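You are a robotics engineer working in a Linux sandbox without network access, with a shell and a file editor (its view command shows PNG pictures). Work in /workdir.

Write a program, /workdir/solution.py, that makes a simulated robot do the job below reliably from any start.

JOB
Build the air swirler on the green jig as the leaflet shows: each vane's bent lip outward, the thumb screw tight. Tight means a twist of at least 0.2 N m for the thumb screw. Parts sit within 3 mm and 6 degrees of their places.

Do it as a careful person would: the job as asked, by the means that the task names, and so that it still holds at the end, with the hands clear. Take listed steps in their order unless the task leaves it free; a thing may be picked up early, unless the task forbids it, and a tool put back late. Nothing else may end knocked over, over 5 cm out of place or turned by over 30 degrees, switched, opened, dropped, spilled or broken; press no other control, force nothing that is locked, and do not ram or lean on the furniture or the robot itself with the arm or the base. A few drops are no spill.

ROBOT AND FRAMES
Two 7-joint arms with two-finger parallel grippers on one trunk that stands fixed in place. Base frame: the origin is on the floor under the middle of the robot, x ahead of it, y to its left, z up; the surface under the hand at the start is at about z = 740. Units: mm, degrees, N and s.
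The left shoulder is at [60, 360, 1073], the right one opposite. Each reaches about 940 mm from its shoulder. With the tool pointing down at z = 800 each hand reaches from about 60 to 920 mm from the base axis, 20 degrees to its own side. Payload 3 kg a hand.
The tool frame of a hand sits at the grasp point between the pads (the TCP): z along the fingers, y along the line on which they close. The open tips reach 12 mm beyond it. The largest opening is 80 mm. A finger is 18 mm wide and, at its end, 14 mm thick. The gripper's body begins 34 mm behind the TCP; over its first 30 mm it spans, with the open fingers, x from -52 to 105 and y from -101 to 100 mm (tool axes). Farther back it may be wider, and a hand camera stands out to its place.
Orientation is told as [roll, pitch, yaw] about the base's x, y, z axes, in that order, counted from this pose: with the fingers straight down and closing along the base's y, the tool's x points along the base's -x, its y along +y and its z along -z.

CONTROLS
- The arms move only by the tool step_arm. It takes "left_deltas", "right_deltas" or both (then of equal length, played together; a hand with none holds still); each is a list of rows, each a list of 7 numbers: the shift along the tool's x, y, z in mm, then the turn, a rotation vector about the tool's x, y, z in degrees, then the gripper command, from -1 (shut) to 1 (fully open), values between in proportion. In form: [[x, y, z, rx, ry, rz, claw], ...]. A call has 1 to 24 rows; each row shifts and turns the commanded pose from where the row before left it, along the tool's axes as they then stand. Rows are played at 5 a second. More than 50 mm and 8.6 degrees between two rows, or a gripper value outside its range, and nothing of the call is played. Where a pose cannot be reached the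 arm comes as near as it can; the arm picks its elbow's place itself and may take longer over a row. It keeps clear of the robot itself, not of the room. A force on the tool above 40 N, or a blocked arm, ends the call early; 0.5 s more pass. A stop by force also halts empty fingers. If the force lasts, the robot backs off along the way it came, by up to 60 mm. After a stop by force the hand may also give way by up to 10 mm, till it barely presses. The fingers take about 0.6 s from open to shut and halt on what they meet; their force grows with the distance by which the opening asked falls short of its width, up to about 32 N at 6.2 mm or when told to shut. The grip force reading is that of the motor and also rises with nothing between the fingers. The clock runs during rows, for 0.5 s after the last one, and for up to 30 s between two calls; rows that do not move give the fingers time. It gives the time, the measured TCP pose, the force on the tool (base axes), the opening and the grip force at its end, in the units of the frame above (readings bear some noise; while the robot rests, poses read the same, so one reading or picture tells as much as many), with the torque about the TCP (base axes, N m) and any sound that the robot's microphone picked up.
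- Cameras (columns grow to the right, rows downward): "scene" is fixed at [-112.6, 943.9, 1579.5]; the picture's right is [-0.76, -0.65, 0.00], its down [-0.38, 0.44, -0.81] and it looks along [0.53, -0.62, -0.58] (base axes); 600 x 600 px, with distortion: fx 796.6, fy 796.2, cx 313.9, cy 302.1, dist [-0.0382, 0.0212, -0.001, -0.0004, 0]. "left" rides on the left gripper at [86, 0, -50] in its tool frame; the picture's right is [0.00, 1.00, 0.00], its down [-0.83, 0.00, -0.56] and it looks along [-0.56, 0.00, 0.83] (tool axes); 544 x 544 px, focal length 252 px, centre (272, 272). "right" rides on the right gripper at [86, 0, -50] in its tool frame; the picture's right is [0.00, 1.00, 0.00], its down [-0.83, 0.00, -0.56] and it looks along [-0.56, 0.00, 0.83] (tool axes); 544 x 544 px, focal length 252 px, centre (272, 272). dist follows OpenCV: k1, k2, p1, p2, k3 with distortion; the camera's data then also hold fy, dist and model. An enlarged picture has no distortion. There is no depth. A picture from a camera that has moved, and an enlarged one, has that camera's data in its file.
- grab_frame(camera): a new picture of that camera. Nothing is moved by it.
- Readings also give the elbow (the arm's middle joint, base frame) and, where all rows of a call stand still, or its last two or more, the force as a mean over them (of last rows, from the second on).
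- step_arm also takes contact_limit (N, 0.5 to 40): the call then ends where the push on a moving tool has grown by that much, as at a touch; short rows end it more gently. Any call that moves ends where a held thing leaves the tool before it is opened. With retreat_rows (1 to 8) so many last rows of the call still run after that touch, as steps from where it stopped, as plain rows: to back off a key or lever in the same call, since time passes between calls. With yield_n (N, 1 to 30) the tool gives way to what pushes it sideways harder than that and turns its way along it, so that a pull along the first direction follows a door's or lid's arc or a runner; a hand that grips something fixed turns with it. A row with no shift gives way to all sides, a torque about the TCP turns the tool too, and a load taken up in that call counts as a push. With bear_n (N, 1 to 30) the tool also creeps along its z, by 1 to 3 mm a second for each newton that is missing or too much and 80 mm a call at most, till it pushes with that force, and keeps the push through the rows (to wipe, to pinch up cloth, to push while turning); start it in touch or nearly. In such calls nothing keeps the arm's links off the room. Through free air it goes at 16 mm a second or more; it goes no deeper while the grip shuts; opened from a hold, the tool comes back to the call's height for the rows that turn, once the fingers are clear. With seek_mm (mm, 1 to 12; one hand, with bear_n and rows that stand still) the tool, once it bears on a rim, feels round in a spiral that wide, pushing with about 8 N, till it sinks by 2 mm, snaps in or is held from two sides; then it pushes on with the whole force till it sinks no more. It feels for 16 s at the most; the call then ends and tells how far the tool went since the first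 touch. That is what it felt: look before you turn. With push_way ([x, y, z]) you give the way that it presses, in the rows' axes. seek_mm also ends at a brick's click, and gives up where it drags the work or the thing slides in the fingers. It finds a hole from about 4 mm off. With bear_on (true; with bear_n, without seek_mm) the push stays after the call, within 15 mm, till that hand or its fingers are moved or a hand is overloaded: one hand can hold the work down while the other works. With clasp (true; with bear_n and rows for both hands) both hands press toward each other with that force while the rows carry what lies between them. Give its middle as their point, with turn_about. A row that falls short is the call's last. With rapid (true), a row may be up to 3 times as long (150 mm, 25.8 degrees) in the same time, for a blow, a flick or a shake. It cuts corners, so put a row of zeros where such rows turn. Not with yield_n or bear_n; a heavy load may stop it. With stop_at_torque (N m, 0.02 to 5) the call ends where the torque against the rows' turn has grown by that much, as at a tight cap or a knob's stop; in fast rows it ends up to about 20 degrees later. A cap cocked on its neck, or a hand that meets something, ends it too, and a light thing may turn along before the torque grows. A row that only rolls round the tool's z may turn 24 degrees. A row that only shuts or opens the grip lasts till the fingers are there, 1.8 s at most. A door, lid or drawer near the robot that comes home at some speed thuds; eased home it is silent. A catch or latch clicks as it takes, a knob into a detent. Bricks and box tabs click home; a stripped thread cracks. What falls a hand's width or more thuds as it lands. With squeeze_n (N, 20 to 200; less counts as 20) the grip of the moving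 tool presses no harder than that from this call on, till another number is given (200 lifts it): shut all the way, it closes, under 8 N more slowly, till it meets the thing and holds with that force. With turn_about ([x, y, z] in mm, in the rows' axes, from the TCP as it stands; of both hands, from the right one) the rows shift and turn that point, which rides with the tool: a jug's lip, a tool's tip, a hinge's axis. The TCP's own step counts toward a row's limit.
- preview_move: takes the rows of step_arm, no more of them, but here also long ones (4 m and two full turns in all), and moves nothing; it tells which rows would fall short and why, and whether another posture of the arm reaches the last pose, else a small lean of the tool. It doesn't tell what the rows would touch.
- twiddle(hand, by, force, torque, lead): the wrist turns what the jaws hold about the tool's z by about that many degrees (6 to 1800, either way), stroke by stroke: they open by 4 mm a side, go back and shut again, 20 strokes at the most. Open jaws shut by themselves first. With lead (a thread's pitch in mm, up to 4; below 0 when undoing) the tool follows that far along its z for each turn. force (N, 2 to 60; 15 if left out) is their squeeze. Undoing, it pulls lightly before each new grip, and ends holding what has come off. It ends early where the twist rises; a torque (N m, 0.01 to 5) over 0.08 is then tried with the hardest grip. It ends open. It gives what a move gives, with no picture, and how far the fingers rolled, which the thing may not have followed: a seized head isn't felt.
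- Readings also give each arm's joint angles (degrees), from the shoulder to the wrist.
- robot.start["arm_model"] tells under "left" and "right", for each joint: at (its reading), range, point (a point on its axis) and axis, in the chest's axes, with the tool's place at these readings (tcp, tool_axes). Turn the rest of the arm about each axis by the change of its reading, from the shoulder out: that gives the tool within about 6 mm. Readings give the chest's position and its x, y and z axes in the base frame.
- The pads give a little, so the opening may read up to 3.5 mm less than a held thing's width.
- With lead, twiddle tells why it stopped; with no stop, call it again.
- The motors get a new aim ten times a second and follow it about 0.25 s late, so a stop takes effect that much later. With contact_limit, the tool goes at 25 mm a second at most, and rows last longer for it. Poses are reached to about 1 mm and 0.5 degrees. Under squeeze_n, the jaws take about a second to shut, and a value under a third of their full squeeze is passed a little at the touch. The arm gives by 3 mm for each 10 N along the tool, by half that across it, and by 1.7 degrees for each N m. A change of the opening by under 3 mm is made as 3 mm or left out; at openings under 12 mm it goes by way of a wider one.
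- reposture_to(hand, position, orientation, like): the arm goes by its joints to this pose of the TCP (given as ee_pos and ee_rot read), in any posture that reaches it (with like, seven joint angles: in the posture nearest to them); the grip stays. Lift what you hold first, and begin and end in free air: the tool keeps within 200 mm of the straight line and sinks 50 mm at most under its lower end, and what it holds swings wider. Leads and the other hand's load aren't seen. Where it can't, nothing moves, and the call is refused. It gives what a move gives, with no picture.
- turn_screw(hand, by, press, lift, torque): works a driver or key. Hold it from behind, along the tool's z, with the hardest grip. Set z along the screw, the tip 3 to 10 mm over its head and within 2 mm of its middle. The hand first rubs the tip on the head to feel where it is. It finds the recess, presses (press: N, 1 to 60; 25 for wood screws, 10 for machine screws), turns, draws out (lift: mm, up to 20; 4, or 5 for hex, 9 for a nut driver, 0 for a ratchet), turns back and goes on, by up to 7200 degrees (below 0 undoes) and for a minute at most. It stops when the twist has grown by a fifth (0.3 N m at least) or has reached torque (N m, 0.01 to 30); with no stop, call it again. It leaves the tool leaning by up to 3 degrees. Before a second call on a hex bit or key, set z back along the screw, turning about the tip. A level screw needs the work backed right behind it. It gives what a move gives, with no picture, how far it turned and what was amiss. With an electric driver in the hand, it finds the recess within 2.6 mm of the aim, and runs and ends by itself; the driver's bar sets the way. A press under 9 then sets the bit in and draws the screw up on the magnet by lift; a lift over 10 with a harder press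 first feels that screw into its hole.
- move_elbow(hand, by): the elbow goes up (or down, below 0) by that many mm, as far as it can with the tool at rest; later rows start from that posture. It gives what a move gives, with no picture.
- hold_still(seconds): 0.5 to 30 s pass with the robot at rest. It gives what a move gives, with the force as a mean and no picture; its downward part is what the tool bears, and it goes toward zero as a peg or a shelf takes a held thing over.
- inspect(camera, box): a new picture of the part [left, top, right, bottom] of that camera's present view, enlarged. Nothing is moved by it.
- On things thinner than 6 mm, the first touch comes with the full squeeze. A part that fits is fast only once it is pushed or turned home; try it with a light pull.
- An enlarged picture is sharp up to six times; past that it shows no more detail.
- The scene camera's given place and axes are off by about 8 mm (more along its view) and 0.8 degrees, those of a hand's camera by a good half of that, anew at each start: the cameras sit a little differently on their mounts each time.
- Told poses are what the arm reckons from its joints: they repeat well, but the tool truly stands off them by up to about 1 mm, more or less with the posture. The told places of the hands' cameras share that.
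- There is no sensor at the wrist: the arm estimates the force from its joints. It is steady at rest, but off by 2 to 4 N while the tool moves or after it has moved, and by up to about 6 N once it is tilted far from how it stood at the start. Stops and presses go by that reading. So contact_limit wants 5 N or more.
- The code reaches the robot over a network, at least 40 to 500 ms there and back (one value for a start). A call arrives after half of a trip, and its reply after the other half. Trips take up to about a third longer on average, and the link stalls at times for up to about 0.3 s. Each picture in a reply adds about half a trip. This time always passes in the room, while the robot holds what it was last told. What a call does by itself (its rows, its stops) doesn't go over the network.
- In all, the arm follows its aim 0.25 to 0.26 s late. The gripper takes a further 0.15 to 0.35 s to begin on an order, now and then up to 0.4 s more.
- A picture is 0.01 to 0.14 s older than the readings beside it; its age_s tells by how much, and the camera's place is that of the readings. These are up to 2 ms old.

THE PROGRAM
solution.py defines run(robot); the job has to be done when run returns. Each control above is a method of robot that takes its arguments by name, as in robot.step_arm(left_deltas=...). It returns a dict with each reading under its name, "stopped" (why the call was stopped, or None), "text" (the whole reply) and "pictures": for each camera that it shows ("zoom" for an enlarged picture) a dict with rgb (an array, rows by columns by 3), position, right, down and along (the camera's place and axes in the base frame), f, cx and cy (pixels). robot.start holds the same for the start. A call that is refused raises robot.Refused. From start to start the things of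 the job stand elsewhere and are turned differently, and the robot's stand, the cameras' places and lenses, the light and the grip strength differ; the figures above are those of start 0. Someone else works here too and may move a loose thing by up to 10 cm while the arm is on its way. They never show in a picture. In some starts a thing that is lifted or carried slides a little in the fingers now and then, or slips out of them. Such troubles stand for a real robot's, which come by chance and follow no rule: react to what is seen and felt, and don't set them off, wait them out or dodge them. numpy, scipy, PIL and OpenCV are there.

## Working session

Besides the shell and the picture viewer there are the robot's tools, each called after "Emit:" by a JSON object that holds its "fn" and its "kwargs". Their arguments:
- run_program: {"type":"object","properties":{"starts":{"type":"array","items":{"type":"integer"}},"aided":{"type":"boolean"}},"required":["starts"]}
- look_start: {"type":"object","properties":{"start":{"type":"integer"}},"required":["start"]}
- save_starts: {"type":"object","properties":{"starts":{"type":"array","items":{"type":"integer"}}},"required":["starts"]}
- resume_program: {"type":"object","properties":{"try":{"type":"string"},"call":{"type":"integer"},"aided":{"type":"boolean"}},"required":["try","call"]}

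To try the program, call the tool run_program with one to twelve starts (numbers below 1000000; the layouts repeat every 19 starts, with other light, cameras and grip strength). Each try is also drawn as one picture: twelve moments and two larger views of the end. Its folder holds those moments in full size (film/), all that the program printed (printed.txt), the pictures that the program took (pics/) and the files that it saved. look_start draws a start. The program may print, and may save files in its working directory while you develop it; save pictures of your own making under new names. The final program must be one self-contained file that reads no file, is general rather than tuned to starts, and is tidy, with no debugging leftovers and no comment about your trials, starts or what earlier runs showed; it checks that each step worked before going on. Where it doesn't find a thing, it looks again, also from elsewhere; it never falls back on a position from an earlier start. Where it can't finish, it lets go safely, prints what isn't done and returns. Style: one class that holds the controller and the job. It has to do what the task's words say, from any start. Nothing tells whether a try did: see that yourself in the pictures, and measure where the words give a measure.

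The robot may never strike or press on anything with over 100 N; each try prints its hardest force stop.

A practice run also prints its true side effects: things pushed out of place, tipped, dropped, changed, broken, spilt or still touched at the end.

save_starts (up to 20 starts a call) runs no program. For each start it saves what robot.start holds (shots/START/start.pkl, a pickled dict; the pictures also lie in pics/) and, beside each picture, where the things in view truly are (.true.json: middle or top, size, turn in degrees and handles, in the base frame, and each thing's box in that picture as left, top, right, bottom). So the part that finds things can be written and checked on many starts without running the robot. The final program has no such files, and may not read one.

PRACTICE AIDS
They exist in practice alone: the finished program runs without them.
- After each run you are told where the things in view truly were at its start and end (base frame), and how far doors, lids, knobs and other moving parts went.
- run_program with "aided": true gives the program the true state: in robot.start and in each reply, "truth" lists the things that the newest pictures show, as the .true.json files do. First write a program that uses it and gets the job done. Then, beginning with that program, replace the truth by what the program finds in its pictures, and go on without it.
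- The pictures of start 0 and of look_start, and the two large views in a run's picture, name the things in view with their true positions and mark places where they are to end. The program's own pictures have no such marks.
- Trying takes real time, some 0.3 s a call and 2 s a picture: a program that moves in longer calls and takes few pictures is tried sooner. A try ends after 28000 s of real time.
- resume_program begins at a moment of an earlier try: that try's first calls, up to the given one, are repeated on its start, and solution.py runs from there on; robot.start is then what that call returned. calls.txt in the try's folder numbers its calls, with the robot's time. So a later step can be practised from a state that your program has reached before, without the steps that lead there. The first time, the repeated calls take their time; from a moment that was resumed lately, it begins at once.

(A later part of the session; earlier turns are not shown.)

```bash
cd /workdir/src; cat 30_world.py 25_pictures.py 18_locate.py
```

```text
    # ---------------------------------------------------------------- what stands where

    def pose(self, name):
        """The pose of a thing; each has its place in the base frame (None), on another thing or in a hand."""
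        if name is None:
            return np.eye(4)
        if name in HANDS:
            return self.tool(name)
        base, relative = self.place[name]
        return self.pose(base) @ relative

    def put(self, name, base, pose):
        self.place[name] = base, inv(self.pose(base)) @ pose

    def update(self, name, seen):
        """Moves a thing's known pose level to where it was seen."""
        known = self.pose(name)
        about = shift(*known[:3, 3])
        level = shift(*(seen - known)[:2, 3]) @ about @ turn(z=heading(seen @ inv(known))) @ inv(about)
        self.put(name, self.place[name][0], level @ known)

    def lose(self, name):
        """Forgets a thing's place, and that of what it bears, and notes where to search."""
        for rider in self.on(name):
            self.lose(rider)
        self.lost[name] = self.pose(name)
        del self.place[name]

    def on(self, base):
        return [name for name, (under, _) in self.place.items() if under == base]

    def things(self, *skip):
        return [(self.models[name], self.pose(name)) for name in self.place if name not in skip]

    def free_seats(self, name):
        """The (base, pose on it) pairs where a part can go now."""
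        taken = [self.place[other] for other in VANES if other != name and other in self.place]
        return [(base, relative) for base, relative in SEATS[name]
                if base in ("jig", "comb") or base in self.place and self.place[base][0] is not None
                if not any(base == under and norm((relative - slot)[:3, 3]) < 1 for under, slot in taken)]

    def clear(self, points, things, margin, floor=TABLE):
        """Whether points keep that far from the table and the things."""
        if points[:, 2].min() < floor + margin:
            return False
        for model, pose in things:
            near = points[norm(points - placed(pose, model.middle), axis=1) < model.radius + margin]
            if len(near) and any(distance(part, placed(inv(pose), near)).min() < margin for part in model.solids):
                return False
        return True

    def free_spots(self, near, radius, *skip):
        """Points on the table with bare room all round, the nearest first."""
        bare = ndimage.distance_transform_edt(self.ever["bare"])[::15, ::15] * CELL > radius
        room = np.vstack([ring(size, 3, 24) for size in np.linspace(0, radius + 10, 6)])
        things = self.things(*skip)
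        spots = sorted(CELLS[::15, ::15][bare] - [0, 0, 6], key=lambda spot: norm(spot[:2] - near[:2]))
        return (spot for spot in spots if self.clear(room + spot, things, 2.5))

    # ---------------------------------------------------------------- seeing

    def in_the_way(self, view, name):
        """All that may hide a thing in a picture."""
        other = OTHER[view.hand]
        return self.things(name) + [(gripper(round(view.opening)).in_view, view.tool),
                                    (gripper(round(self.opening(other))).in_view, self.tool(other))]

    def fit(self, view, name, start, spread, span=0.0, swing=0.0, step=2.0, plane=None, axes=np.eye(4)):
        """The pose near start at which a thing fits a picture best, and how well it does."""
        model, around = self.models[name], self.in_the_way(view, name)
        if span or swing:
            plane = shift(*start[:3, 3]) if plane is None else plane
            start = sweep(view, model, start, plane, span, swing, step, around)
        return refine([(view, model)], start, spread, around=around, axes=axes)

    def convincing(self, name, quality):
        """Whether a fit shows a thing; less is asked if it has been missed repeatedly, as some views are poor."""
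        least = 0.45 if name in VANES + ["thumb screw"] else 0.82 if name == "comb" else 0.6
        return quality > least - 0.12 * np.clip(self.misses[name] - 1, 0, 2)

    def sighting(self, view, name, span=5.0, swing=4.0):
        """Where a picture shows a thing that should stand as before, or None."""
        swing *= name != "flame cone"
        pose, quality = self.fit(view, name, self.pose(name), [4, 4, 0.8, 0.3, 0.3, 3], span, swing, 1.5)
        if not self.convincing(name, quality):
            return None
        self.update(name, pose)
        return pose

    def close_up(self, hand, *names, margin=8.0):
        points = np.vstack([placed(self.pose(name), self.models[name].points) for name in names])
        return self.zoom(hand, (points[:, None] + corners(*[[-margin, margin]] * 2, [0])).reshape(-1, 3))

    def calibrate(self, hand):
        """Finds how the hand's camera really sits, from close pictures of the fingers."""
        for pitch in (25, 0, 40):
            self.travel(hand, shift(420, self.arm[hand].side * 440, HIGH) @ turn(y=pitch) @ DOWN)
            views = []
            for opening, spans in ((3, [(-22, 22)]), (80, [(-64, -36), (36, 64)])):
                self.set_opening(hand, opening)
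                views += [self.zoom(hand, placed(self.tool(hand), corners([-9, 9], span, [-16, 16]))) for span in spans]
            mount, quality = find_mount(views)
            if quality > 0.8:
                self.mount[hand] = mount
                return
        raise RuntimeError(f"the {hand} camera could not be calibrated")

    def identify(self, hand, name, guess):
        """Checks a guess in a close picture and notes the thing's place if it is right."""
        model = self.models[name]
        if name == "leaflet":
            view = self.zoom(hand, placed(guess, corners([-20, 60], [-240, 240], [0, 60])))
        else:
            size = norm(model.points[:, :2], axis=1).max() + (40 if name == "comb" else 14)
            view = self.zoom(hand, placed(guess, np.vstack([ring(size, 0, 12), ring(size / 2, 45, 4)])))
        span, swing, step = {"leaflet": (36, 3, 3), "jig": (12, 8, 2), "comb": (45, 10, 3), "block": (24, 45, 3),
                             "flame cone": (20, 0, 2), "thumb screw": (24, 180, 3)}.get(name, (12, 30, 2))
        pose, quality = self.fit(view, name, guess, [5, 5, 0.8, 0.3, 0.3, 4], span, swing, step)
        if quality < {"leaflet": 0.8, "thumb screw": 0.5, "comb": 0.4}.get(name, 0.65):
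            return False
        self.put(name, None, guess)
        self.update(name, pose)
        return name != "comb" or self.confirm_comb(view)

    def confirm_comb(self, view):
        """Fits the comb again with its vanes in it, turned the way that their lips point; True if it is there."""
        comb, fits = self.pose("comb"), []
        for spin in (0, 180):
            self.put("comb", None, comb @ turn(z=spin))
            if self.sighting(view, "comb", 9, 2) is not None:
                scores = [self.fit(view, name, self.pose(name), [0.5] * 6)[1] for name in self.on("comb")]
                if np.mean(scores + [0.5]) > 0.4:
                    fits.append((sum(scores), self.pose("comb")))
        self.put("comb", None, max(fits, key=lambda fit: fit[0])[1] if fits else OUT_OF_SIGHT)
        return bool(fits)

    def look_out(self, hand, pose, names):
        """Looks over the table from a pose; gives those of the things that it didn't find."""
        self.travel_open(hand, pose, 80)
        mask = colour_map(self.snap(hand))
        for kind in self.ever:
            self.ever[kind] |= mask[kind]
        return [name for name in names
                if not any(self.vacant(guess) and self.identify(hand, name, guess) for guess in guesses(name, mask))]

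    def vacant(self, pose):
        """Whether no large thing is known to stand there."""
        point = [[*pose[:2, 3], TABLE + 1.5]]
        return all(distance(model.solids[0], placed(inv(where), point))[0] > 0
                   for model, where in self.things("jig") if model.radius > 50)

    def survey(self):
        """Finds the table's extent and what stands on it; a part that doesn't show is left to the closer search."""
        missing = ["leaflet", "jig", "back plate", "shroud plate", "comb", "flame cone", "thumb screw", "block"]
        self.place = {"comb": (None, OUT_OF_SIGHT), **{name: ("comb", slot) for name, slot in zip(VANES, COMB_SLOTS)}}
        for hand, pose in LOOKOUTS:
            missing = self.look_out(hand, pose, missing)
        self.table = slab(max(patches(self.ever["bare"], 0), key=len), 1)
        for cells in patches((self.ever["blue"] | self.ever["yellow"]) & ~self.ever["bare"], 6000):
            name = f"bin {len(self.place)}"
            self.models[name] = shape([slab(cells, 125)], grain=60)
            self.put(name, None, np.eye(4))
        for hand, pose in MORE_LOOKOUTS:
            if set(missing) - {"block"} and self.reaches(hand, pose):
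                missing = self.look_out(hand, pose, missing)
        if "jig" in missing:
            raise RuntimeError("the jig was not found")
        self.lost = {name: self.pose("jig") for name in missing if name in SEATS}
        self.checked |= {"survey", "comb"} - set(missing)

    def find_comb(self):
        """Searches the table for the comb when it isn't where it was, from nearby first."""
        last = self.pose("comb")
        lookouts = sorted(LOOKOUTS + MORE_LOOKOUTS,
                          key=lambda lookout: norm((placed(lookout[1], [-40, 0, 0]) - last[:3, 3])[:2]))
        self.put("comb", None, OUT_OF_SIGHT)
        for hand, pose in lookouts:
            if self.reaches(hand, pose) and not self.look_out(hand, pose, ["comb"]):
                self.checked.add("comb")
                return
        self.put("comb", None, last)
        self.misses["comb"] += 1
        raise RuntimeError("the comb was not found")

    def views_round(self, name, centre, radius):
        """Pictures of a round patch from several sides, by the hand that reaches it best."""
        things, points = self.things(), gripper(80).points
        stands = [shift(*centre[:2], TABLE) @ pose for pose in VIEWPOINTS]
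        fine = {hand: [self.reaches(hand, pose, 8) and self.clear(placed(pose, points), things, 15) for pose in stands]
                for hand in HANDS}
        hand = max(HANDS, key=lambda hand: (fine[hand][:4].count(True), sum(fine[hand]), -self.tool(hand)[2, 3]))
        views = []
        for pose in list(itertools.compress(stands, fine[hand]))[:4]:
            self.travel_open(hand, pose, 80)
            views.append(self.zoom(hand, np.vstack([ring(radius, z, 12) for z in (-15, 15)]) + centre))
            views[-1].around, views[-1].on_table = self.in_the_way(views[-1], name), facing(views[-1], self.table)
        return views

    def locate(self, name):
        """Finds a lost part wherever and however it lies, searching outward from where it was last."""
        model, last = self.models[name], self.lost[name]
        below = np.r_[placed(last, model.middle)[:2], TABLE + 20]
        low, high = self.table.points.min(0) + 100, self.table.points.max(0) - 100
        further = sorted(corners(np.linspace(low[0], 820, 3), np.linspace(low[1], high[1], 6), below[2:]),
                         key=lambda centre: norm(centre - below))
        seats = [self.pose(base) @ seat for base, seat in self.free_seats(name)]
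        seats = {tuple(pose[:3, 3].round()): pose for pose in seats}
        for centre in [below, below, *further]:
            hints = [last] + [pose for point, pose in seats.items() if norm(point[:2] - centre[:2]) < 90]
            for radius, search in ((140, 126), (model.radius + 22, 18)):
                views = self.views_round(name, centre, radius)
                pose, quality = best_pose(views, name, model, centre, search, hints) if len(views) > 1 else (None, 0)
                if quality < 0.3:
                    break
                centre, hints = placed(pose, model.middle), [pose]
            if quality > (0.6 if "plate" in name else 0.45):
                del self.lost[name]
                return self.settle(name, pose)
        raise RuntimeError(f"the {name} was not found")

    def settle(self, name, pose):
        """Notes a part's place: in a seat if it sits in one, else loose."""
        model = self.models[name]
        for base, relative in self.free_seats(name):
            apart, turned = mismatch(model, self.pose(base) @ relative, pose)
            if apart < 2.8 and turned < (20 if base == "comb" else 5.5):
                self.place[name] = base, relative
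                return
        resting = rested(name, pose, self.things(name), 4, 2.5)
        self.put(name, None, pose if resting is None else resting)

    # ---------------------------------------------------------------- pictures

    def as_view(self, picture, hand):
        tool = self.tool(hand)
        return SimpleNamespace(
            rgb=np.asarray(picture["rgb"]), f=picture["f"], centre=np.array([picture["cx"], picture["cy"]]) - 0.5,
            hand=hand, tool=tool, camera=tool @ self.mount[hand], opening=self.opening(hand), cache={})

    def snap(self, hand):
        return self.as_view(self.call("grab_frame", camera=hand)["pictures"][hand], hand)

    def zoom(self, hand, points):
        """An enlarged picture that just holds these points."""
        lens = self.lens[hand]
        local = placed(inv(self.tool(hand) @ self.mount[hand]), points)
        pixels = local[:, :2] / np.maximum(local[:, 2:], 10) * lens["f"] + [lens["cx"], lens["cy"]]
        size = lens["rgb"].shape[0]
        low, high = np.clip(pixels.min(0), 0, size), np.clip(pixels.max(0), 0, size)
        side = int(np.clip((high - low).max() + 8, size / 6, size - 2))
        corner = np.clip(np.round((low + high - side) / 2), 0, size - side).astype(int).tolist()
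        reply = self.call("inspect", camera=hand, box=[*corner, corner[0] + side, corner[1] + side])
        return self.as_view(reply["pictures"]["zoom"], hand)


# -------------------------------------------------------------------- things in any pose

COLOURS = {"flame cone": "orange", "thumb screw": "yellow"}


def covered(view, solids, margin=0):
    """The mask of the pixels that (solid, pose) pairs cover."""
    mask = np.zeros(view.rgb.shape[:2], "u1")
    for part, pose in solids:
        points = placed(pose, part.points)
        if placed(inv(view.camera), points)[:, 2].max() > 20:
            pixels = np.clip(project(view, points), -4000, 4000)
            cv2.fillConvexPoly(mask, cv2.convexHull(np.round(16 * pixels).astype("i4")), 1, shift=4)
    return cv2.dilate(mask, np.ones((2 * margin + 1,) * 2, "u1")) > 0


def facing(view, part):
    """The mask of the pixels whose rays meet a solid."""
    size = len(view.rgb)
    rays = unit(corners(range(size), range(size), [view.f]) - [*view.centre, 0])
    return crosses([part], placed(view.camera, 2000 * rays), view.camera[:3, 3]).reshape(size, size).T


def solids_of(things, flat):
    """The (solid, pose) pairs of those things that are flat grounds for a part to lie on, or else of the others."""
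    return [(part, pose) for model, pose in things for part in model.solids if model is not MODELS["jig"]
            and flat == (model.radius > 65 and np.ptp(placed(pose, part.points)[:, 2]) < 13)]


def evidence(view, name, things, margin=2):
    """For each pixel: 1 if it has a part's colour, -1 if not, and 0 where the known things leave that open."""
    rgb = cv2.GaussianBlur(view.rgb.astype("f4"), (0, 0), 1.2)
    like = colours(rgb)[COLOURS.get(name, "grey")]
    brightness, warmth = rgb.mean(-1), np.log((rgb[..., 0] + 8) / (rgb[..., 2] + 8))
    hidden = covered(view, solids_of(things, flat=False), margin)
    image = np.where(like, 1, -1).astype("f4")
    if name in COLOURS:
        large = covered(view, solids_of([thing for thing in things if thing[0].radius > 112], flat=False), 8)
        return image * ~large * (like | ~hidden)
    for ground in solids_of(things, flat=True):
        ground = covered(view, [ground], 3) & like & ~hidden
        if name in VANES and ground.sum() > 200:
            level = np.percentile(brightness[ground], 80)
            dark = (0.63 - brightness[ground] / level) * 7
            cool = (np.median(warmth[ground & (brightness >= level)]) + 0.05 - warmth[ground]) * 20
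            image[ground] = np.clip(np.clip(cool, dark - 1.3, dark), -1, 1)
        else:
            image[ground] = 0
    return image * ~hidden


def edge_gaps(view):
    """For six directions, one under the other: how many pixels away an edge that no known thing explains runs so.

    Where known things hide the table this is not a number.
    """
    grey = 96 * np.log(cv2.GaussianBlur(view.rgb, (0, 0), 1.0).mean(-1) + 20)
    slopes = [cv2.Sobel(grey, -1, *axis).astype("i2") for axis in ((1, 0), (0, 1))]
    hidden = covered(view, solids_of(view.around, flat=False), 2)
    edges = cv2.Canny(*slopes, 22, 45, L2gradient=True) * (view.on_table & ~hidden)
    for model, pose in view.around:
        marks = seen_edges(view, model, pose) if model.radius > 65 else np.zeros((0, 9))
        ends = project(view, marks[:, None, :3] + [[-2.5], [2.5]] * marks[:, None, 3:6])
        cv2.polylines(edges, list(np.round(ends).astype("i4")), False, 0, 5)
    along = np.degrees(np.arctan2(slopes[1], slopes[0])) + 90
    others = [(edges == 0) | (np.abs(wrapped(along - 30 * k, 180)) > 22) for k in range(6)]
    return np.vstack([np.where(hidden, np.nan, cv2.distanceTransform(mask.astype("u1"), cv2.DIST_L2, 3))
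                      for mask in others])


def height_map(things):
    """For each cell of the table, the height of the known thing that stands there."""
    heights = np.full(CELLS.shape[:2], TABLE, "f4")
    solids = [placed(pose, part.points) for model, pose in things for part in model.solids]
    for points in sorted(solids, key=lambda points: points[:, 2].max()):
        if points[:, 2].min() < TABLE + 80:
            cells = np.round((points - CELLS[0, 0])[:, 1::-1] / CELL).astype("i4")
            cv2.fillConvexPoly(heights, cv2.convexHull(cells), points[:, 2].max())
    return cv2.erode(heights, np.ones((2, 2)))


def buried(heights, points):
    """Which of the points (tries by samples) lie under the tops of a height map."""
    return sampled(heights, (points - CELLS[0, 0])[..., 1::-1] / CELL)[..., 0] > points[..., 2] + 1.5


def in_poses(poses, points):
    return points @ poses[:, :3, :3].transpose(0, 2, 1) + poses[:, None, :3, 3]


def cover(view, image, skin_points, normals, poses):
    """For each pose, the image summed over the area that a surface then shows to the camera."""
    points = in_poses(poses, skin_points)
    facing_eye = np.sum(normals @ poses[:, :3, :3].transpose(0, 2, 1) * unit(view.camera[:3, 3] - points), axis=-1)
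    return np.sum(np.maximum(0, facing_eye) * sampled(image, project(view, points))[..., 0], axis=1)


def traced(view, images, edges, poses):
    """For each pose, the mean over edge samples of that one of six stacked images that goes with their direction."""
    pixels, ahead = [project(view, in_poses(poses, edges[:, :3] + step * edges[:, 3:6])) for step in (0, 1)]
    direction = np.round(np.arctan2(*(ahead - pixels).T[::-1]).T * 6 / np.pi) % 6
    pixels = np.clip(pixels, 0, len(view.rgb) - 1)
    pixels[..., 1] += direction * len(view.rgb)
    return sampled(images, pixels)[..., 0].mean(1)


def poses_from(rotations, origins):
    poses = np.tile(np.eye(4), (len(origins), 1, 1))
    poses[:, :3, :3], poses[:, :3, 3] = rotations.as_matrix(), origins
    return poses


def rough_poses(views, name, model, centre, radius):
    """Poses near a point in which a part best explains the colours and edges of several views, the best first."""
    images = [evidence(view, name, view.around) * view.on_table for view in views]
    sizes = [pixel_size(view, [centre]) for view in views]
    gaps = [edge_gaps(view) * size for view, size in zip(views, sizes)]
    heights = height_map(views[0].around)

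    def blurred(blur):
        return [cv2.GaussianBlur(image, (0, 0), blur * model.radius / size) for image, size in zip(images, sizes)]

    across = np.arange(-radius, radius + 1, 6.0)
    grid = corners(centre[0] + across, centre[1] + across, TABLE + np.arange(3, 100, 6.0)).reshape(len(across), -1, 3)
    votes = sum(sampled(image, project(view, grid))[..., 0] for view, image in zip(views, blurred(0.25)))
    votes[buried(heights, grid)] = -math.inf
    spots = []
    for _ in range(3):
        spots.append(grid.reshape(-1, 3)[votes.argmax()])
        votes[norm(grid - spots[-1], axis=-1) < 1.2 * model.radius] = -math.inf
    points, normals = facets(model.solids, 320)
    points, normals = points - model.middle, 4 * normals / norm(normals, axis=1).sum()
    edges = carried(shift(*-model.middle), model.marks[::max(1, len(model.marks) // 90)])
    turns = np.vstack([(Rotation.from_euler("z", yaw, degrees=True) * Rotation.create_group("O")).as_quat()
                       for yaw in (0, 45)])
    poses = poses_from(Rotation.from_quat(np.tile(turns, (3, 1))), np.repeat(spots, len(turns), axis=0))
    random, far = np.random.default_rng(0), np.mean([norm(centre - view.camera[:3, 3]) for view in views])
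    for keep, size, rounds in ((144, 0.16, 6), (60, 0.1, 12), (24, 0.05, 14), (12, 0.025, 10)):
        soft, poses, step = blurred(max(0.04, size / 2)), poses[:keep], size * model.radius
        near = [np.nan_to_num(np.exp(-(gap / step) ** 2) - 0.3).astype("f4") for gap in gaps]
        for _ in range(rounds):
            moves = random.normal(size=(len(poses) * 10, 6)) * (np.arange(len(poses) * 10) % 10 / 9)[:, None]
            tries = np.repeat(poses, 10, axis=0) @ poses_from(Rotation.from_rotvec(1.6 * size * moves[:, 3:]),
                                                              step * moves[:, :3])
            scores = -2 * len(views) * buried(heights, in_poses(tries, points[::3])).mean(1)
            for view, image, lines in zip(views, soft, near):
                scale = (far / norm(tries[:, :3, 3] - view.camera[:3, 3], axis=1)) ** 2
                scores += scale * cover(view, image, points, normals, tries)
                if name != "thumb screw":
                    scores += 1.5 * traced(view, lines, edges, tries)
            scores = scores.reshape(-1, 10)
            poses = tries[np.arange(len(poses)) * 10 + scores.argmax(1)][np.argsort(-scores.max(1))]
    return poses @ shift(*-model.middle)


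def mismatch(model, first, second):
    """How far apart two poses of a thing are, in mm and in degrees."""
    error = inv(first) @ second
    if model.axis is None:
        return norm(error[:3, 3]), norm(rotation_vector(error))
    return norm(error[:3, 3]), angle_between(error[:3, model.axis], np.eye(3)[model.axis])


def rested(name, pose, things, angle, reach):
    """The nearest pose in which a part rests squarely on the table or on a thing, if one is that near; else None."""
    model = MODELS["vane" if name in VANES else name]
    if name == "thumb screw":
        pose = pose @ turn(x=math.degrees(math.atan2(-pose[2, 1], pose[2, 2])))
    middle, found = placed(pose, model.middle), [(1.0, None)]
    tops = [(placed(where, other.solids[0].points)[:, 2].max(), other.solids[0], where) for other, where in things]
    floors = [TABLE] + [top for top, part, where in tops
                        if distance(part, placed(inv(where), [[*middle[:2], top - 1]]))[0] < 0]
    for rest, floor in itertools.product(RESTS[name], floors):
        level = pose @ inv(rest)
        resting = turn(z=heading(level)) @ rest
        way = middle - placed(resting, model.middle)
        found.append((max(abs(way[2] - floor) / reach, angle_between(level[:3, 2], [0, 0, 1]) / angle),
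                      shift(*way[:2], floor) @ resting))
    return min(found, key=lambda option: option[0])[1]


def best_pose(views, name, model, centre, radius, hints=()):
    """The pose, however turned, in which several views show a thing near a point; and how well it fits them."""
    around, sights, starts = views[0].around, [(view, model) for view in views], list(hints)
    rough = rough_poses(views, name, model, centre, radius)
    for pose in rough:
        if all(sum(mismatch(model, pose, other)) > 7 for other in starts):
            starts.append(pose)
    if name in VANES:
        middle = shift(3.8, 2, 17.8)
        starts += [rough[0] @ middle @ turn(*flip) @ inv(middle) for flip in 180 * np.eye(3)]

    def judged(pose):
        points = placed(pose, model.points)
        depths = [distance(part, placed(inv(where), points)) for other, where in around for part in other.solids]
        inside = np.mean(np.min([points[:, 2] - TABLE, *depths], axis=0) < -2)
        fits = [refine([(view, model)], pose, [0.5] * 3 + [0.2] * 3, (0.8, 0.5, 0.4), view.around) for view in views]
        return (1 - 2 * inside) * np.mean([quality for _, quality in fits])

    found = []
    for pose in starts:
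        if "plate" in name:
            pose = pose if pose[2, 2] > 0 else pose @ turn(x=180)
            spun = [refine(sights, pose @ turn(z=spin), [8] * 6, (5, 3, 2, 1), around) for spin in range(0, 60, 10)]
            pose, _ = max(spun, key=lambda fit: fit[1])
        pose, _ = refine(sights, pose, [4, 4, 4, 8, 8, 8], (3, 2.5, 2, 1.4, 1, 0.7, 0.5, 0.4), around)
        found.append((pose, judged(pose)))
        pose = rested(name, pose, around, *((30, 10) if name in VANES else (90, 40)))
        if pose is not None:
            pose, _ = refine(sights, pose, [4, 4, 0.05, 0.05, 0.05, 8], (3, 2, 1.4, 1, 0.7, 0.5), around)
            found.append((pose, judged(pose) + 0.05))
    return max(found, key=lambda fit: fit[1])
```

```bash
cd /workdir/src; cat 00_head.py 10_models.py 12_grips.py 15_vision.py
```

```text
"""Builds the air swirler on the green jig: back plate, six vanes, shroud plate, flame cone, thumb screw.

Poses are 4 x 4 matrices in the base frame; lengths are in mm and angles in degrees.
"""
import collections
import functools
import itertools
import math
import re
from types import SimpleNamespace

import cv2
import numpy as np
from scipy import ndimage
from scipy.sparse.csgraph import shortest_path
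from scipy.spatial import ConvexHull
from scipy.spatial.transform import Rotation

HANDS = ("left", "right")
OTHER = {"left": "right", "right": "left"}
inv = np.linalg.inv
norm = np.linalg.norm


def shift(x=0.0, y=0.0, z=0.0):
    pose = np.eye(4)
    pose[:3, 3] = x, y, z
    return pose


def turn(x=0.0, y=0.0, z=0.0):
    """The pose that turns by a rotation vector."""
    pose = np.eye(4)
    pose[:3, :3] = cv2.Rodrigues(np.radians([float(x), float(y), float(z)]))[0]
    return pose


def frame(x_axis, y_axis, z_axis, origin):
    pose = np.eye(4)
    pose[:3] = np.column_stack([x_axis, y_axis, z_axis, origin])
    return pose


def placed(pose, points):
    return np.asarray(points, float) @ pose[:3, :3].T + pose[:3, 3]


def unit(vectors):
    vectors = np.asarray(vectors, float)
    return vectors / np.maximum(norm(vectors, axis=-1, keepdims=True), 1e-9)


def rotation_vector(pose):
    return Rotation.from_matrix(pose[:3, :3]).as_rotvec(degrees=True)


def heading(pose):
    return math.degrees(math.atan2(pose[1, 0], pose[0, 0]))


def angle_between(first, second):
    return math.degrees(math.acos(np.clip(np.dot(first, second), -1, 1)))


def lean(tool):
    return angle_between(tool[:3, 2], [0, 0, -1])


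def tilt_and_yaw(pose):
    """A tool's orientation as a yaw of the pose that points down, and the level rotation vector that follows it."""
    axis = np.cross([0, 0, -1], pose[:3, 2])
    tilt = unit(axis) * math.degrees(math.atan2(norm(axis), -pose[2, 2]))
    return tilt, heading(turn(*-tilt) @ pose @ inv(DOWN))


def wrapped(angle, period=360.0):
    return (angle + period / 2) % period - period / 2


UPPER_ARM, FOREARM, WRIST_OFFSET, WRIST_TO_TOOL, STRAIGHT_ELBOW = 326.6, 392.7, 88.0, 207.0, 26.8
DOWN = turn(y=180)
MOUNT = frame([0, 1, 0], [-0.8265, 0, -0.5629], [-0.5629, 0, 0.8265], [86, 0, -50.2])


# -------------------------------------------------------------------- the things
# Each has its origin under its middle, but a vane at the root of its lower tab, with x toward the lip,
# and the screw in the middle of its head, with x toward the tip.

TABLE = 740.0
PLATE_SLOTS = [turn(z=18 + 60 * k) @ shift(41.28, 0, 10) @ turn(z=52) for k in range(6)]
COMB_SLOTS = [shift(36.1 * (k - 2.5), 0, 11) @ turn(z=90) for k in range(6)]
VANE_SOLIDS = [
    solid(corners([-14.85, 12.3], [-1.5, 1.5], [0, 35.6])),
    solid(placed(shift(12.26) @ turn(z=32.1), corners([0, 11.1], [-1.5, 1.5], [0, 35.6]))),
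    solid(corners([-5.05, 5.05], [-1.5, 1.5], [35.6, 40.7]), corners([-3.9, 3.9], [-0.45, 0.45], [43.0])),
    solid(corners([-10, 10], [-1.5, 1.5], [-6.1, 0]), corners([-9.2, 9.2], [-0.7, 0.7], [-7.4]))]
TO_TIP = turn(y=90)
MODELS = {
    "jig": shape(
        [solid(corners([-70.4, 70.4], [-75.5, 75.5], [0, 9.3]), corners([-67.9, 67.9], [-73, 73], [11.9])),
         *[lathed((3.5, 12), (3.5, 19), (2.15, 21.4), at=shift(y=y), sides=12) for y in (-56.3, 56.3)]],
        *[carried(shift(x, y), circle(4.49, 12.25, 16, 1)) for x in (-61.3, 61.3) for y in (-66.33, 66.33)],
        *[carried(shift(y=y), circle(2.15, 21.43, 8, 1)) for y in (-56.3, 56.3)],
        oblong(140.76, 150.94, 9.3, (10, 10), 0), grain=15),
    "back plate": shape(
        [lathed((65.5, 0), (65.5, 10)), lathed((13.1, 10), (13.1, 46.5)), lathed((9, 46), (9, 62), (7.2, 65.5))],
        circle(65.5, 10, 90, 1), circle(4.31, 63.8, 12, -1),
        sixfold(carried(shift(56.39), circle(3.95, 10, 14, -1)),
                carried(PLATE_SLOTS[0], oblong(21.0, 3.68, 0, (5, 1), -1))), grain=8),
    "shroud plate": shape(
        [lathed((65.45, 0), (65.45, 2.3)), lathed((15, 2.3), (15, 14))],
        circle(65.45, 2.3, 90, 1), circle(9.55, 12.17, 20, -1),
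        sixfold(carried(turn(z=2.04) @ shift(24.15), circle(5.39, 2.3, 12, -1)),
                carried(PLATE_SLOTS[0], oblong(12.86, 5.03, -7.7, (4, 2), -1))), grain=8),
    "comb": shape([solid(corners([-108.4, 108.4], [-26.25, 26.25], [0, 11]))],
                  oblong(216.8, 52.5, 11, (45, 16), 1), grain=12),
    "vane": shape(VANE_SOLIDS, creases(VANE_SOLIDS, 1.0), grain=4),
    "flame cone": shape([lathed((14.6, 5), (24.13, 11.9), (24.13, 21.15)), lathed((14.6, 0), (14.6, 5.1))],
                        circle(24.13, 21.15, 60, 0), circle(22, 21.15, 50, 0), outline=0, axis=2),
    "thumb screw": shape(
        [lathed((13.2, -6.5), (14, -5.7), (14, 5.2), (13.2, 6), at=TO_TIP), lathed((7.8, 5.9), (7.8, 15.4), at=TO_TIP),
         lathed((3.8, 15), (3.8, 35.5), (2.3, 37.6), at=TO_TIP)],
        carried(TO_TIP, circle(14, -5.7, 50, 1)), tint="warm", outline=1, axis=0),
    "swirler": shape([lathed((68, 12), (68, 64)), lathed((26, 64), (26, 96))], grain=12),
    "block": shape([solid(corners([-22, 22], [-22, 22], [0, 29]))], oblong(44, 44, 29, (14, 14), 1), grain=12),
    "leaflet": shape(
        [solid(corners([0, 193], [-210, 210], [0]), corners([0], [-210, 210], [4]),
               corners([193], [-210, 210], [268]))],
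        line([0, -205, 4], [0, 205, 4], 60, [1, 0, 1]),
        *[line([0, y, 4], [58, y, 83], 14, [0, -y, 0]) for y in (-210, 210)], grain=60)}


@functools.lru_cache(maxsize=64)
def gripper(opening):
    """The hand in the tool frame, at an opening."""
    half = opening / 2
    fingers = []
    for side in (-1, 1):
        def band(x, inner, outer, z):
            return corners([-x, x], [side * (half + inner), side * (half + outer)], [z])
        fingers += [solid(band(9.2, 0, 14.5, -6), band(9.2, 0, 14.5, 9.5), band(7, 0, 14.5, 12)),
                    solid(band(9.2, 8, 15, -6), band(12, 17, 27, -24), band(12, 17, 28, -36))]
    body = [solid(corners([-30, 30], [-102, 102], [-100, -33])), solid(corners([-54, 90], [-24, 24], [-100, -70])),
            solid(corners([-54, -25], [-24, 24], [-70, -43])),
            solid(placed(MOUNT, corners([-25, 25], [-23, 23], [-27, 1]))), lathed((52, -280), (52, -100), sides=12)]
    model = shape(fingers + body, grain=40)
    model.points = np.vstack([skin(fingers, 3.0), skin(body[:4], 9.0), skin(body[4:], 25.0)])
    model.in_view = shape(fingers + body[:1], grain=40)
    return model


def finger_marks(opening):
    """The edges that show on the fingers, in the frame in which the hand's camera is told to sit."""
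    marks = []
    for side in (-1, 1):
        def edge(start, end, count, brighter):
            start, end = [(x, side * (opening / 2 + y), z) for x, y, z in (start, end)]
            return line(start, end, count, np.multiply(brighter, [1, side, 1]))
        marks += [edge((9.23, 9.43, -4), (9.23, 9.43, 7.5), 12, (0, 1, 0)),
                  edge((7.15, 2, 10.65), (7.15, 8, 10.65), 5, (0, 0, 1)),
                  edge((7.15, 10.6, 10.65), (7.15, 13.2, 10.65), 3, (0, 0, -1)),
                  edge((9.13, 14.45, -4), (9.13, 14.37, 7.5), 10, (0, -1, 0)),
                  edge((-7, 8.03, -6.64), (7, 8.03, -6.64), 10, (0, 1, 0)),
                  edge((-8.7, 1.5, -6.04), (-8.7, 7, -6.04), 6, (-1, 0, 0)),
                  edge((9.83, 16.84, -9), (9.83, 22.79, -18), 8, (0, -1, 0)),
                  edge((-9.01, 8.95, -8), (-9.01, 13.2, -16), 8, (0, 1, 0))]
    marks = carried(inv(MOUNT), np.vstack(marks))
    return SimpleNamespace(solids=[], marks=marks, tint="light", outline=None, axis=None)


def grips(point, spins, tilts, width, opening, floor=-math.inf, within=np.eye(4), dip=0.0, cost=0.0):
    """Ways to hold a thing: the tool's poses in its frame, with the pads' middle at a point or raised off a floor.

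    The point and the floor are told within a frame on the thing. With a dip the fingers feel their way further down.
    """
    found = []
    for spin, tilt in itertools.product(spins, tilts):
        pose = shift(*point) @ turn(z=spin) @ DOWN @ turn(y=tilt) @ shift(z=-3.25)
        lowest = placed(pose, [[-7, 0, 12], [7, 0, 12], [-9.2, 0, 9.5], [9.2, 0, 9.5]])[:, 2].min()
        found.append(SimpleNamespace(pose=within @ shift(z=max(0.0, floor - lowest)) @ pose, width=width,
                                     opening=opening, dip=dip, cost=cost))
    return found


def edge_grips(lying, places):
    """Ways to pinch a vane that lies in this pose by its edges, at places along the x axis."""
    points, found = placed(lying, MODELS["vane"].points), []
    for x in places:
        across, floor = points[np.abs(points[:, 0] - x) < 8, 1], points[:, 2].min()
        found += grips((x, (across.min() + across.max()) / 2, floor), (0, 180), (0, 12, -12, 24, -24, 36, -36),
                       np.ptp(across), round(np.ptp(across) + 7), floor + 2.4, inv(lying), dip=7)
    return found


VANES = [f"vane {k + 1}" for k in range(6)]
ALL_ROUND = range(0, 360, 15)
LEANS = (0, 15, -15, 22, -22, 30, -30, 37, 45)
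LIP_UP, LIP_DOWN = shift(z=1.5) @ turn(x=90), shift(z=3.8) @ turn(x=-90) @ turn(z=-9)
UPSIDE_DOWN = shift(z=21.15) @ turn(x=180)

# The grips by which the parts go into their seats, and those by which the screw is turned.
GRIPS = {
    "back plate": grips((0, 0, 35.8), ALL_ROUND, (0, 10, -10, 20, -20, 30), 26.2, 46),
    "shroud plate": grips((0, 0, 12), ALL_ROUND, (0, 10, -10, 20), 30, 48, floor=3.9),
    "flame cone": grips((0, 0, 16.5), ALL_ROUND, LEANS, 48.3, 64),
    "thumb screw": grips((0, 0, 0), (180,), (45, 55), 28, 42),
    **dict.fromkeys(VANES, [
        grip for spin, way in ((0, 1), (180, -1))
        for tilts, x, z, cost in (((-28,), 6, 41, 200), ((-16,), 2, 35, 0), ((-8,), 0.3, 32, 0),
                                  ((-32, -24, 0, 8, 16, 24, 32, 40), -1.5, 29.5, 0))
        for grip in grips((x, 0, z), [spin], np.multiply(way, tilts), 3, 15, cost=cost)])}
TURNING_GRIPS = grips((0, 0, 4.5), ALL_ROUND, (0,), 28, 42) + grips((0, 0, 4.5), ALL_ROUND, (4.5,), 28, 42, cost=100)

# The grips for parts that lie awkwardly, and the poses in which parts rest on the table.
LOOSE_GRIPS = {
    "back plate": GRIPS["back plate"],
    "shroud plate": GRIPS["shroud plate"],
    "flame cone": (GRIPS["flame cone"] + grips((0, 0, 18), np.arange(0, 360, 5), (34, 38, 42), 48.3, 60)
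                   + grips((0, 0, 5), ALL_ROUND, LEANS + (-45,), 48.3, 60, 2.4, inv(UPSIDE_DOWN))),
    "thumb screw": [grip for roll in range(0, 360, 30) for grip in (
        grips((0, 0, 0), (0, 180), LEANS, 28, 40, within=turn(x=roll))
        + grips((15.5, 0, 0), (90, 270), (0, 15, -15), 44, 58, within=turn(x=roll))
        + grips((7.5, 0, 0), (0,), (45,), 28, 40, within=turn(x=roll))
        + grips((7.5, 0, 0), (180,), (-45,), 28, 40, within=turn(x=roll)))]
    + grips((0, 0, 1), (12, -12, 24, -24, 168, -168, 156, -156), LEANS, 30.4, 44, cost=25)
    + grips((15.5, 0, 0), (90, 270), LEANS[3:], 44, 58),
    **dict.fromkeys(VANES, [grip for lying in (LIP_UP, LIP_DOWN) for grip in (
        edge_grips(turn(z=90 * np.sign(lying[2, 1])) @ lying, (6, 12, 18, 28)) + edge_grips(lying, (0, 20.5)))])}
RESTS = {
    "back plate": [np.eye(4)], "shroud plate": [np.eye(4)], "flame cone": [np.eye(4), UPSIDE_DOWN],
    "thumb screw": [shift(z=13.7) @ turn(x=roll) for roll in range(0, 360, 30)],
    **dict.fromkeys(VANES, [LIP_UP, LIP_DOWN])}

# Where a part goes: what it sits on and its possible poses there; and from how high that guides it.
SEATS = {
    "back plate": [("jig", shift(z=12) @ turn(z=30 + 60 * k)) for k in range(6)],
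    "shroud plate": [("back plate", shift(z=47.3) @ turn(z=60 * k)) for k in range(6)],
    "flame cone": [("shroud plate", shift(z=13.7) @ turn(z=spin)) for spin in ALL_ROUND],
    "thumb screw": [("flame cone", shift(z=36.2) @ turn(z=spin) @ TO_TIP) for spin in ALL_ROUND],
    **dict.fromkeys(VANES, [("comb", slot @ turn(z=spin)) for slot in COMB_SLOTS for spin in (0, 180)]
                    + [("back plate", slot) for slot in PLATE_SLOTS])}
ENTRY = {"back plate": 9.5, "shroud plate": 18.2, "flame cone": 4.5, "thumb screw": 14.5, **dict.fromkeys(VANES, 7.4)}
SWAYS = [shift(z=-5) @ turn(x=angle) @ shift(z=5) for angle in (0, 4, -4)]
THREAD_LEAD, THREAD_TRAVEL = 1.25, 7.7
TWIST, TIGHT = 0.35, 0.25
MOST_STEPS, MOST_REPEATS = 200, 8

STANDOFF = shift(z=-75)
HIGH = 1050.0
PARKED = {"left": shift(700, 380, HIGH) @ DOWN, "right": shift(700, -380, HIGH) @ DOWN}
OUT_OF_SIGHT = shift(z=-500)
LOOKOUTS = [(hand, shift(x, y, HIGH) @ DOWN) for hand, x, y in (
    ("left", 520, 380), ("left", 720, 380), ("left", 720, 110), ("left", 520, 110),
    ("right", 520, -330), ("right", 720, -330), ("right", 720, -90), ("right", 520, -90))]
MORE_LOOKOUTS = [(hand, shift(x, side * y, HIGH) @ turn(z=side * yaw) @ DOWN)
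                 for x, y, yaw in ((400, 240, 0), (780, 230, 0), (620, 0, 60), (620, 420, -70), (620, 520, 0))
                 for hand, side in (("left", 1), ("right", -1))]
VIEWPOINTS = [shift(x, y, 205) @ turn(y=-pitch) @ DOWN for x, y, pitch in (
    (-70, 0, 0), (0, 140, 0), (70, 0, 0), (0, -140, 0), (-70, 130, 0), (-70, -130, 0), (20, 0, 20), (0, 140, 20),
    (0, -140, 20), (-140, 0, 20), (-110, 150, 20), (-110, -150, 20))]


# -------------------------------------------------------------------- fitting shapes to pictures

def project(view, points):
    local = placed(inv(view.camera), points)
    return local[..., :2] / np.maximum(local[..., 2:], 5.0) * view.f + view.centre


def sampled(image, pixels):
    return cv2.remap(image, pixels.astype("f4"), None, cv2.INTER_LINEAR).reshape(*pixels.shape[:2], -1)


def seen_edges(view, model, pose, around=()):
    """The edge samples of a shape that neither it nor the (shape, pose) pairs around it hide, in the base frame."""
    eye = view.camera[:3, 3]
    own_eye = placed(inv(pose), eye)
    edges = model.marks if model.outline is None else np.vstack([model.marks, outline_edges(model, own_eye)])
    lifted = edges[:, :3] + 0.6 * unit(own_eye - edges[:, :3])
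    edges = carried(pose, edges[~crosses(model.solids, lifted, own_eye, -0.05)])
    pixels = project(view, edges[:, :3])
    edges = edges[np.all((pixels > 3) & (pixels < len(view.rgb) - 4), axis=1)]
    edges = edges[norm(np.cross(edges[:, 3:6], unit(edges[:, :3] - eye)), axis=1) > 0.25]
    for other, where in around:
        edges = edges[~crosses(other.solids, placed(inv(where), edges[:, :3]), placed(inv(where), eye), 0.6)]
    return edges


def pictured(view, edges):
    """Each edge sample's pixel, the way across the edge there, and whether it gets brighter (1) that way."""
    pixels = project(view, edges[:, :3])
    across = unit(project(view, edges[:, :3] + 0.2 * edges[:, 3:6]) - pixels) @ np.array([[0, 1], [-1, 0]])
    brighter = project(view, edges[:, :3] + 0.2 * unit(edges[:, 6:])) - pixels
    return pixels, across, np.sign(np.sum(brighter * across, axis=1).round(6))


def contrast(view, tint, blur, pixels, across, side):
    """The height of the step in the picture at pixels (tries by samples), counted the way that it should go."""
    blur = 1.25 ** round(math.log(max(blur, 1.25), 1.25))
    if (tint, blur) not in view.cache:
        image = view.rgb.astype("f4")
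        if tint == "warm":
            image = 70 * np.log((image[..., 1:2] + 8) / (image[..., ::2] + 8))
        image = cv2.GaussianBlur(image, (0, 0), blur) * np.float32(math.hypot(blur, 1.2) * 2.5 / 8)
        view.cache[tint, blur] = cv2.Sobel(image, -1, 1, 0), cv2.Sobel(image, -1, 0, 1)
    steps = sum(sampled(slope, pixels) * across[:, [axis]] for axis, slope in enumerate(view.cache[tint, blur]))
    if tint == "warm":
        return (side[:, None] * steps).max(-1)
    return np.where(side == 0, np.sqrt(np.mean(steps ** 2, -1)), side * steps.mean(-1))


def pixel_size(view, points):
    return np.median(placed(inv(view.camera), points)[:, 2]) / view.f


def agreement(view, model, edges, moves, step):
    """How well edge samples lie on edges of the picture after each of the moves, from -1 to 1."""
    _, across, side = pictured(view, edges)
    blur = 0.4 * step / pixel_size(view, edges[:, :3])
    steps = contrast(view, model.tint, blur, project(view, edges[:, :3] + moves[:, None]), across, side)
    return np.mean(steps / (np.abs(steps) + 15), axis=1)


def sweep(view, model, pose, plane, span, swing, step, around=()):
    """The best of the poses that are shifted along the plane's x and y and turned about its z."""
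    grid = step * np.arange(-math.ceil(span / step), math.ceil(span / step) + 1)
    moves = corners(grid, grid, [0]) @ plane[:3, :3].T
    turns = math.ceil(math.radians(swing) * model.radius / step)
    best, best_score = pose, -1.0
    for angle in np.linspace(-swing, swing, 2 * turns + 1) if turns else [0]:
        turned = plane @ turn(z=angle) @ inv(plane) @ pose
        edges = seen_edges(view, model, turned, around)
        if len(edges) >= 12:
            scores = agreement(view, model, edges, moves, step)
            if scores.max() > best_score:
                best, best_score = shift(*moves[scores.argmax()]) @ turned, scores.max()
    return best


def match_edges(view, model, edges, reach):
    """For each sample: whether the picture has an edge within reach, and the normal of the plane that holds it."""
    pixels, across, side = pictured(view, edges)
    reach = max(reach / pixel_size(view, edges[:, :3]), 2.5)
    offsets = np.linspace(-1.2 * reach, 1.2 * reach, 33)
    steps = contrast(view, model.tint, reach / 7, pixels + offsets[:, None, None] * across, across, side)
    peak = (steps[1:-1] >= steps[:-2]) & (steps[1:-1] >= steps[2:]) & (steps[1:-1] > 6)
    weighed = np.sqrt(np.abs(steps[1:-1])) * np.exp(-0.5 * (offsets[1:-1, None] / reach) ** 2)
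    best = np.where(peak, weighed, 0).argmax(0)
    before, top, after = [steps[best + i, np.arange(len(edges))] for i in range(3)]
    fraction = np.clip(0.5 * (before - after) / np.minimum(before - 2 * top + after, -1e-6), -1, 1)
    found = pixels + (offsets[best + 1] + fraction * (offsets[1] - offsets[0]))[:, None] * across
    depth = -np.sum(across * (found - view.centre), axis=1) / view.f
    return peak.any(0), unit(np.column_stack([across, depth])) @ view.camera[:3, :3].T


def refine(sights, pose, spread, reaches=(2, 1.4, 1, 0.7, 0.5, 0.4), around=(), axes=np.eye(4)):
    """Fits a pose to (view, shape) pairs, letting it go by about spread along and about the axes of a frame.

    Gives the pose and the share of the edge samples that then lie on edges of the pictures.
    """
    scaled = np.kron(np.eye(2), axes[:3, :3].T @ pose[:3, :3]) / np.reshape(spread, (6, 1))
    start, change, weight, hits = pose, np.zeros(6), scaled.T @ scaled, np.zeros(0, bool)
    axis = sights[0][1].axis
    if axis is not None:
        weight[3 + axis, 3 + axis] += 1e4
    for reach in reaches:
        matrix, pull, hits = weight, -weight @ change, np.zeros(0, bool)
        for view, model in sights:
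            edges = seen_edges(view, model, pose, around)
            if len(edges) < 12:
                continue
            found, normals = match_edges(view, model, edges, reach)
            misses = np.sum(normals * (edges[:, :3] - view.camera[:3, 3]), axis=1)
            normals = normals @ pose[:3, :3]
            slopes = np.hstack([normals, np.radians(np.cross(placed(inv(pose), edges[:, :3]), normals))])
            pixel = pixel_size(view, edges[:, :3])
            trust = found / (1 + (misses / max(reach / 2, pixel)) ** 2) ** 2 / max(0.3, reach / 3, pixel) ** 2
            matrix = matrix + slopes.T @ (slopes * trust[:, None])
            pull = pull - slopes.T @ (trust * misses)
            hits = np.r_[hits, found & (np.abs(misses) < max(0.3, pixel))]
        change = change + np.linalg.solve(matrix, pull)
        pose = start @ shift(*change[:3]) @ turn(*change[3:])
    return pose, hits.sum() / max(len(hits), 30)


def find_mount(views):
    """Where a hand's camera sits in the tool frame, from its pictures of the fingers; and how well that fits."""
    sights = [(SimpleNamespace(**{**vars(view), "camera": np.eye(4)}), finger_marks(view.opening)) for view in views]
    across = np.arange(-10, 10.1, 1.0)
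    moves = corners(across, across, np.arange(-26, 26.1, 2.0))
    scores = sum(agreement(view, model, model.marks, moves, 1.0) for view, model in sights)
    pose, quality = refine(sights, shift(*moves[scores.argmax()]), [4, 4, 8, 0.4, 0.4, 0.4],
                           (1.2, 1, 0.8, 0.6, 0.4, 0.3, 0.3))
    return MOUNT @ inv(pose), quality
```

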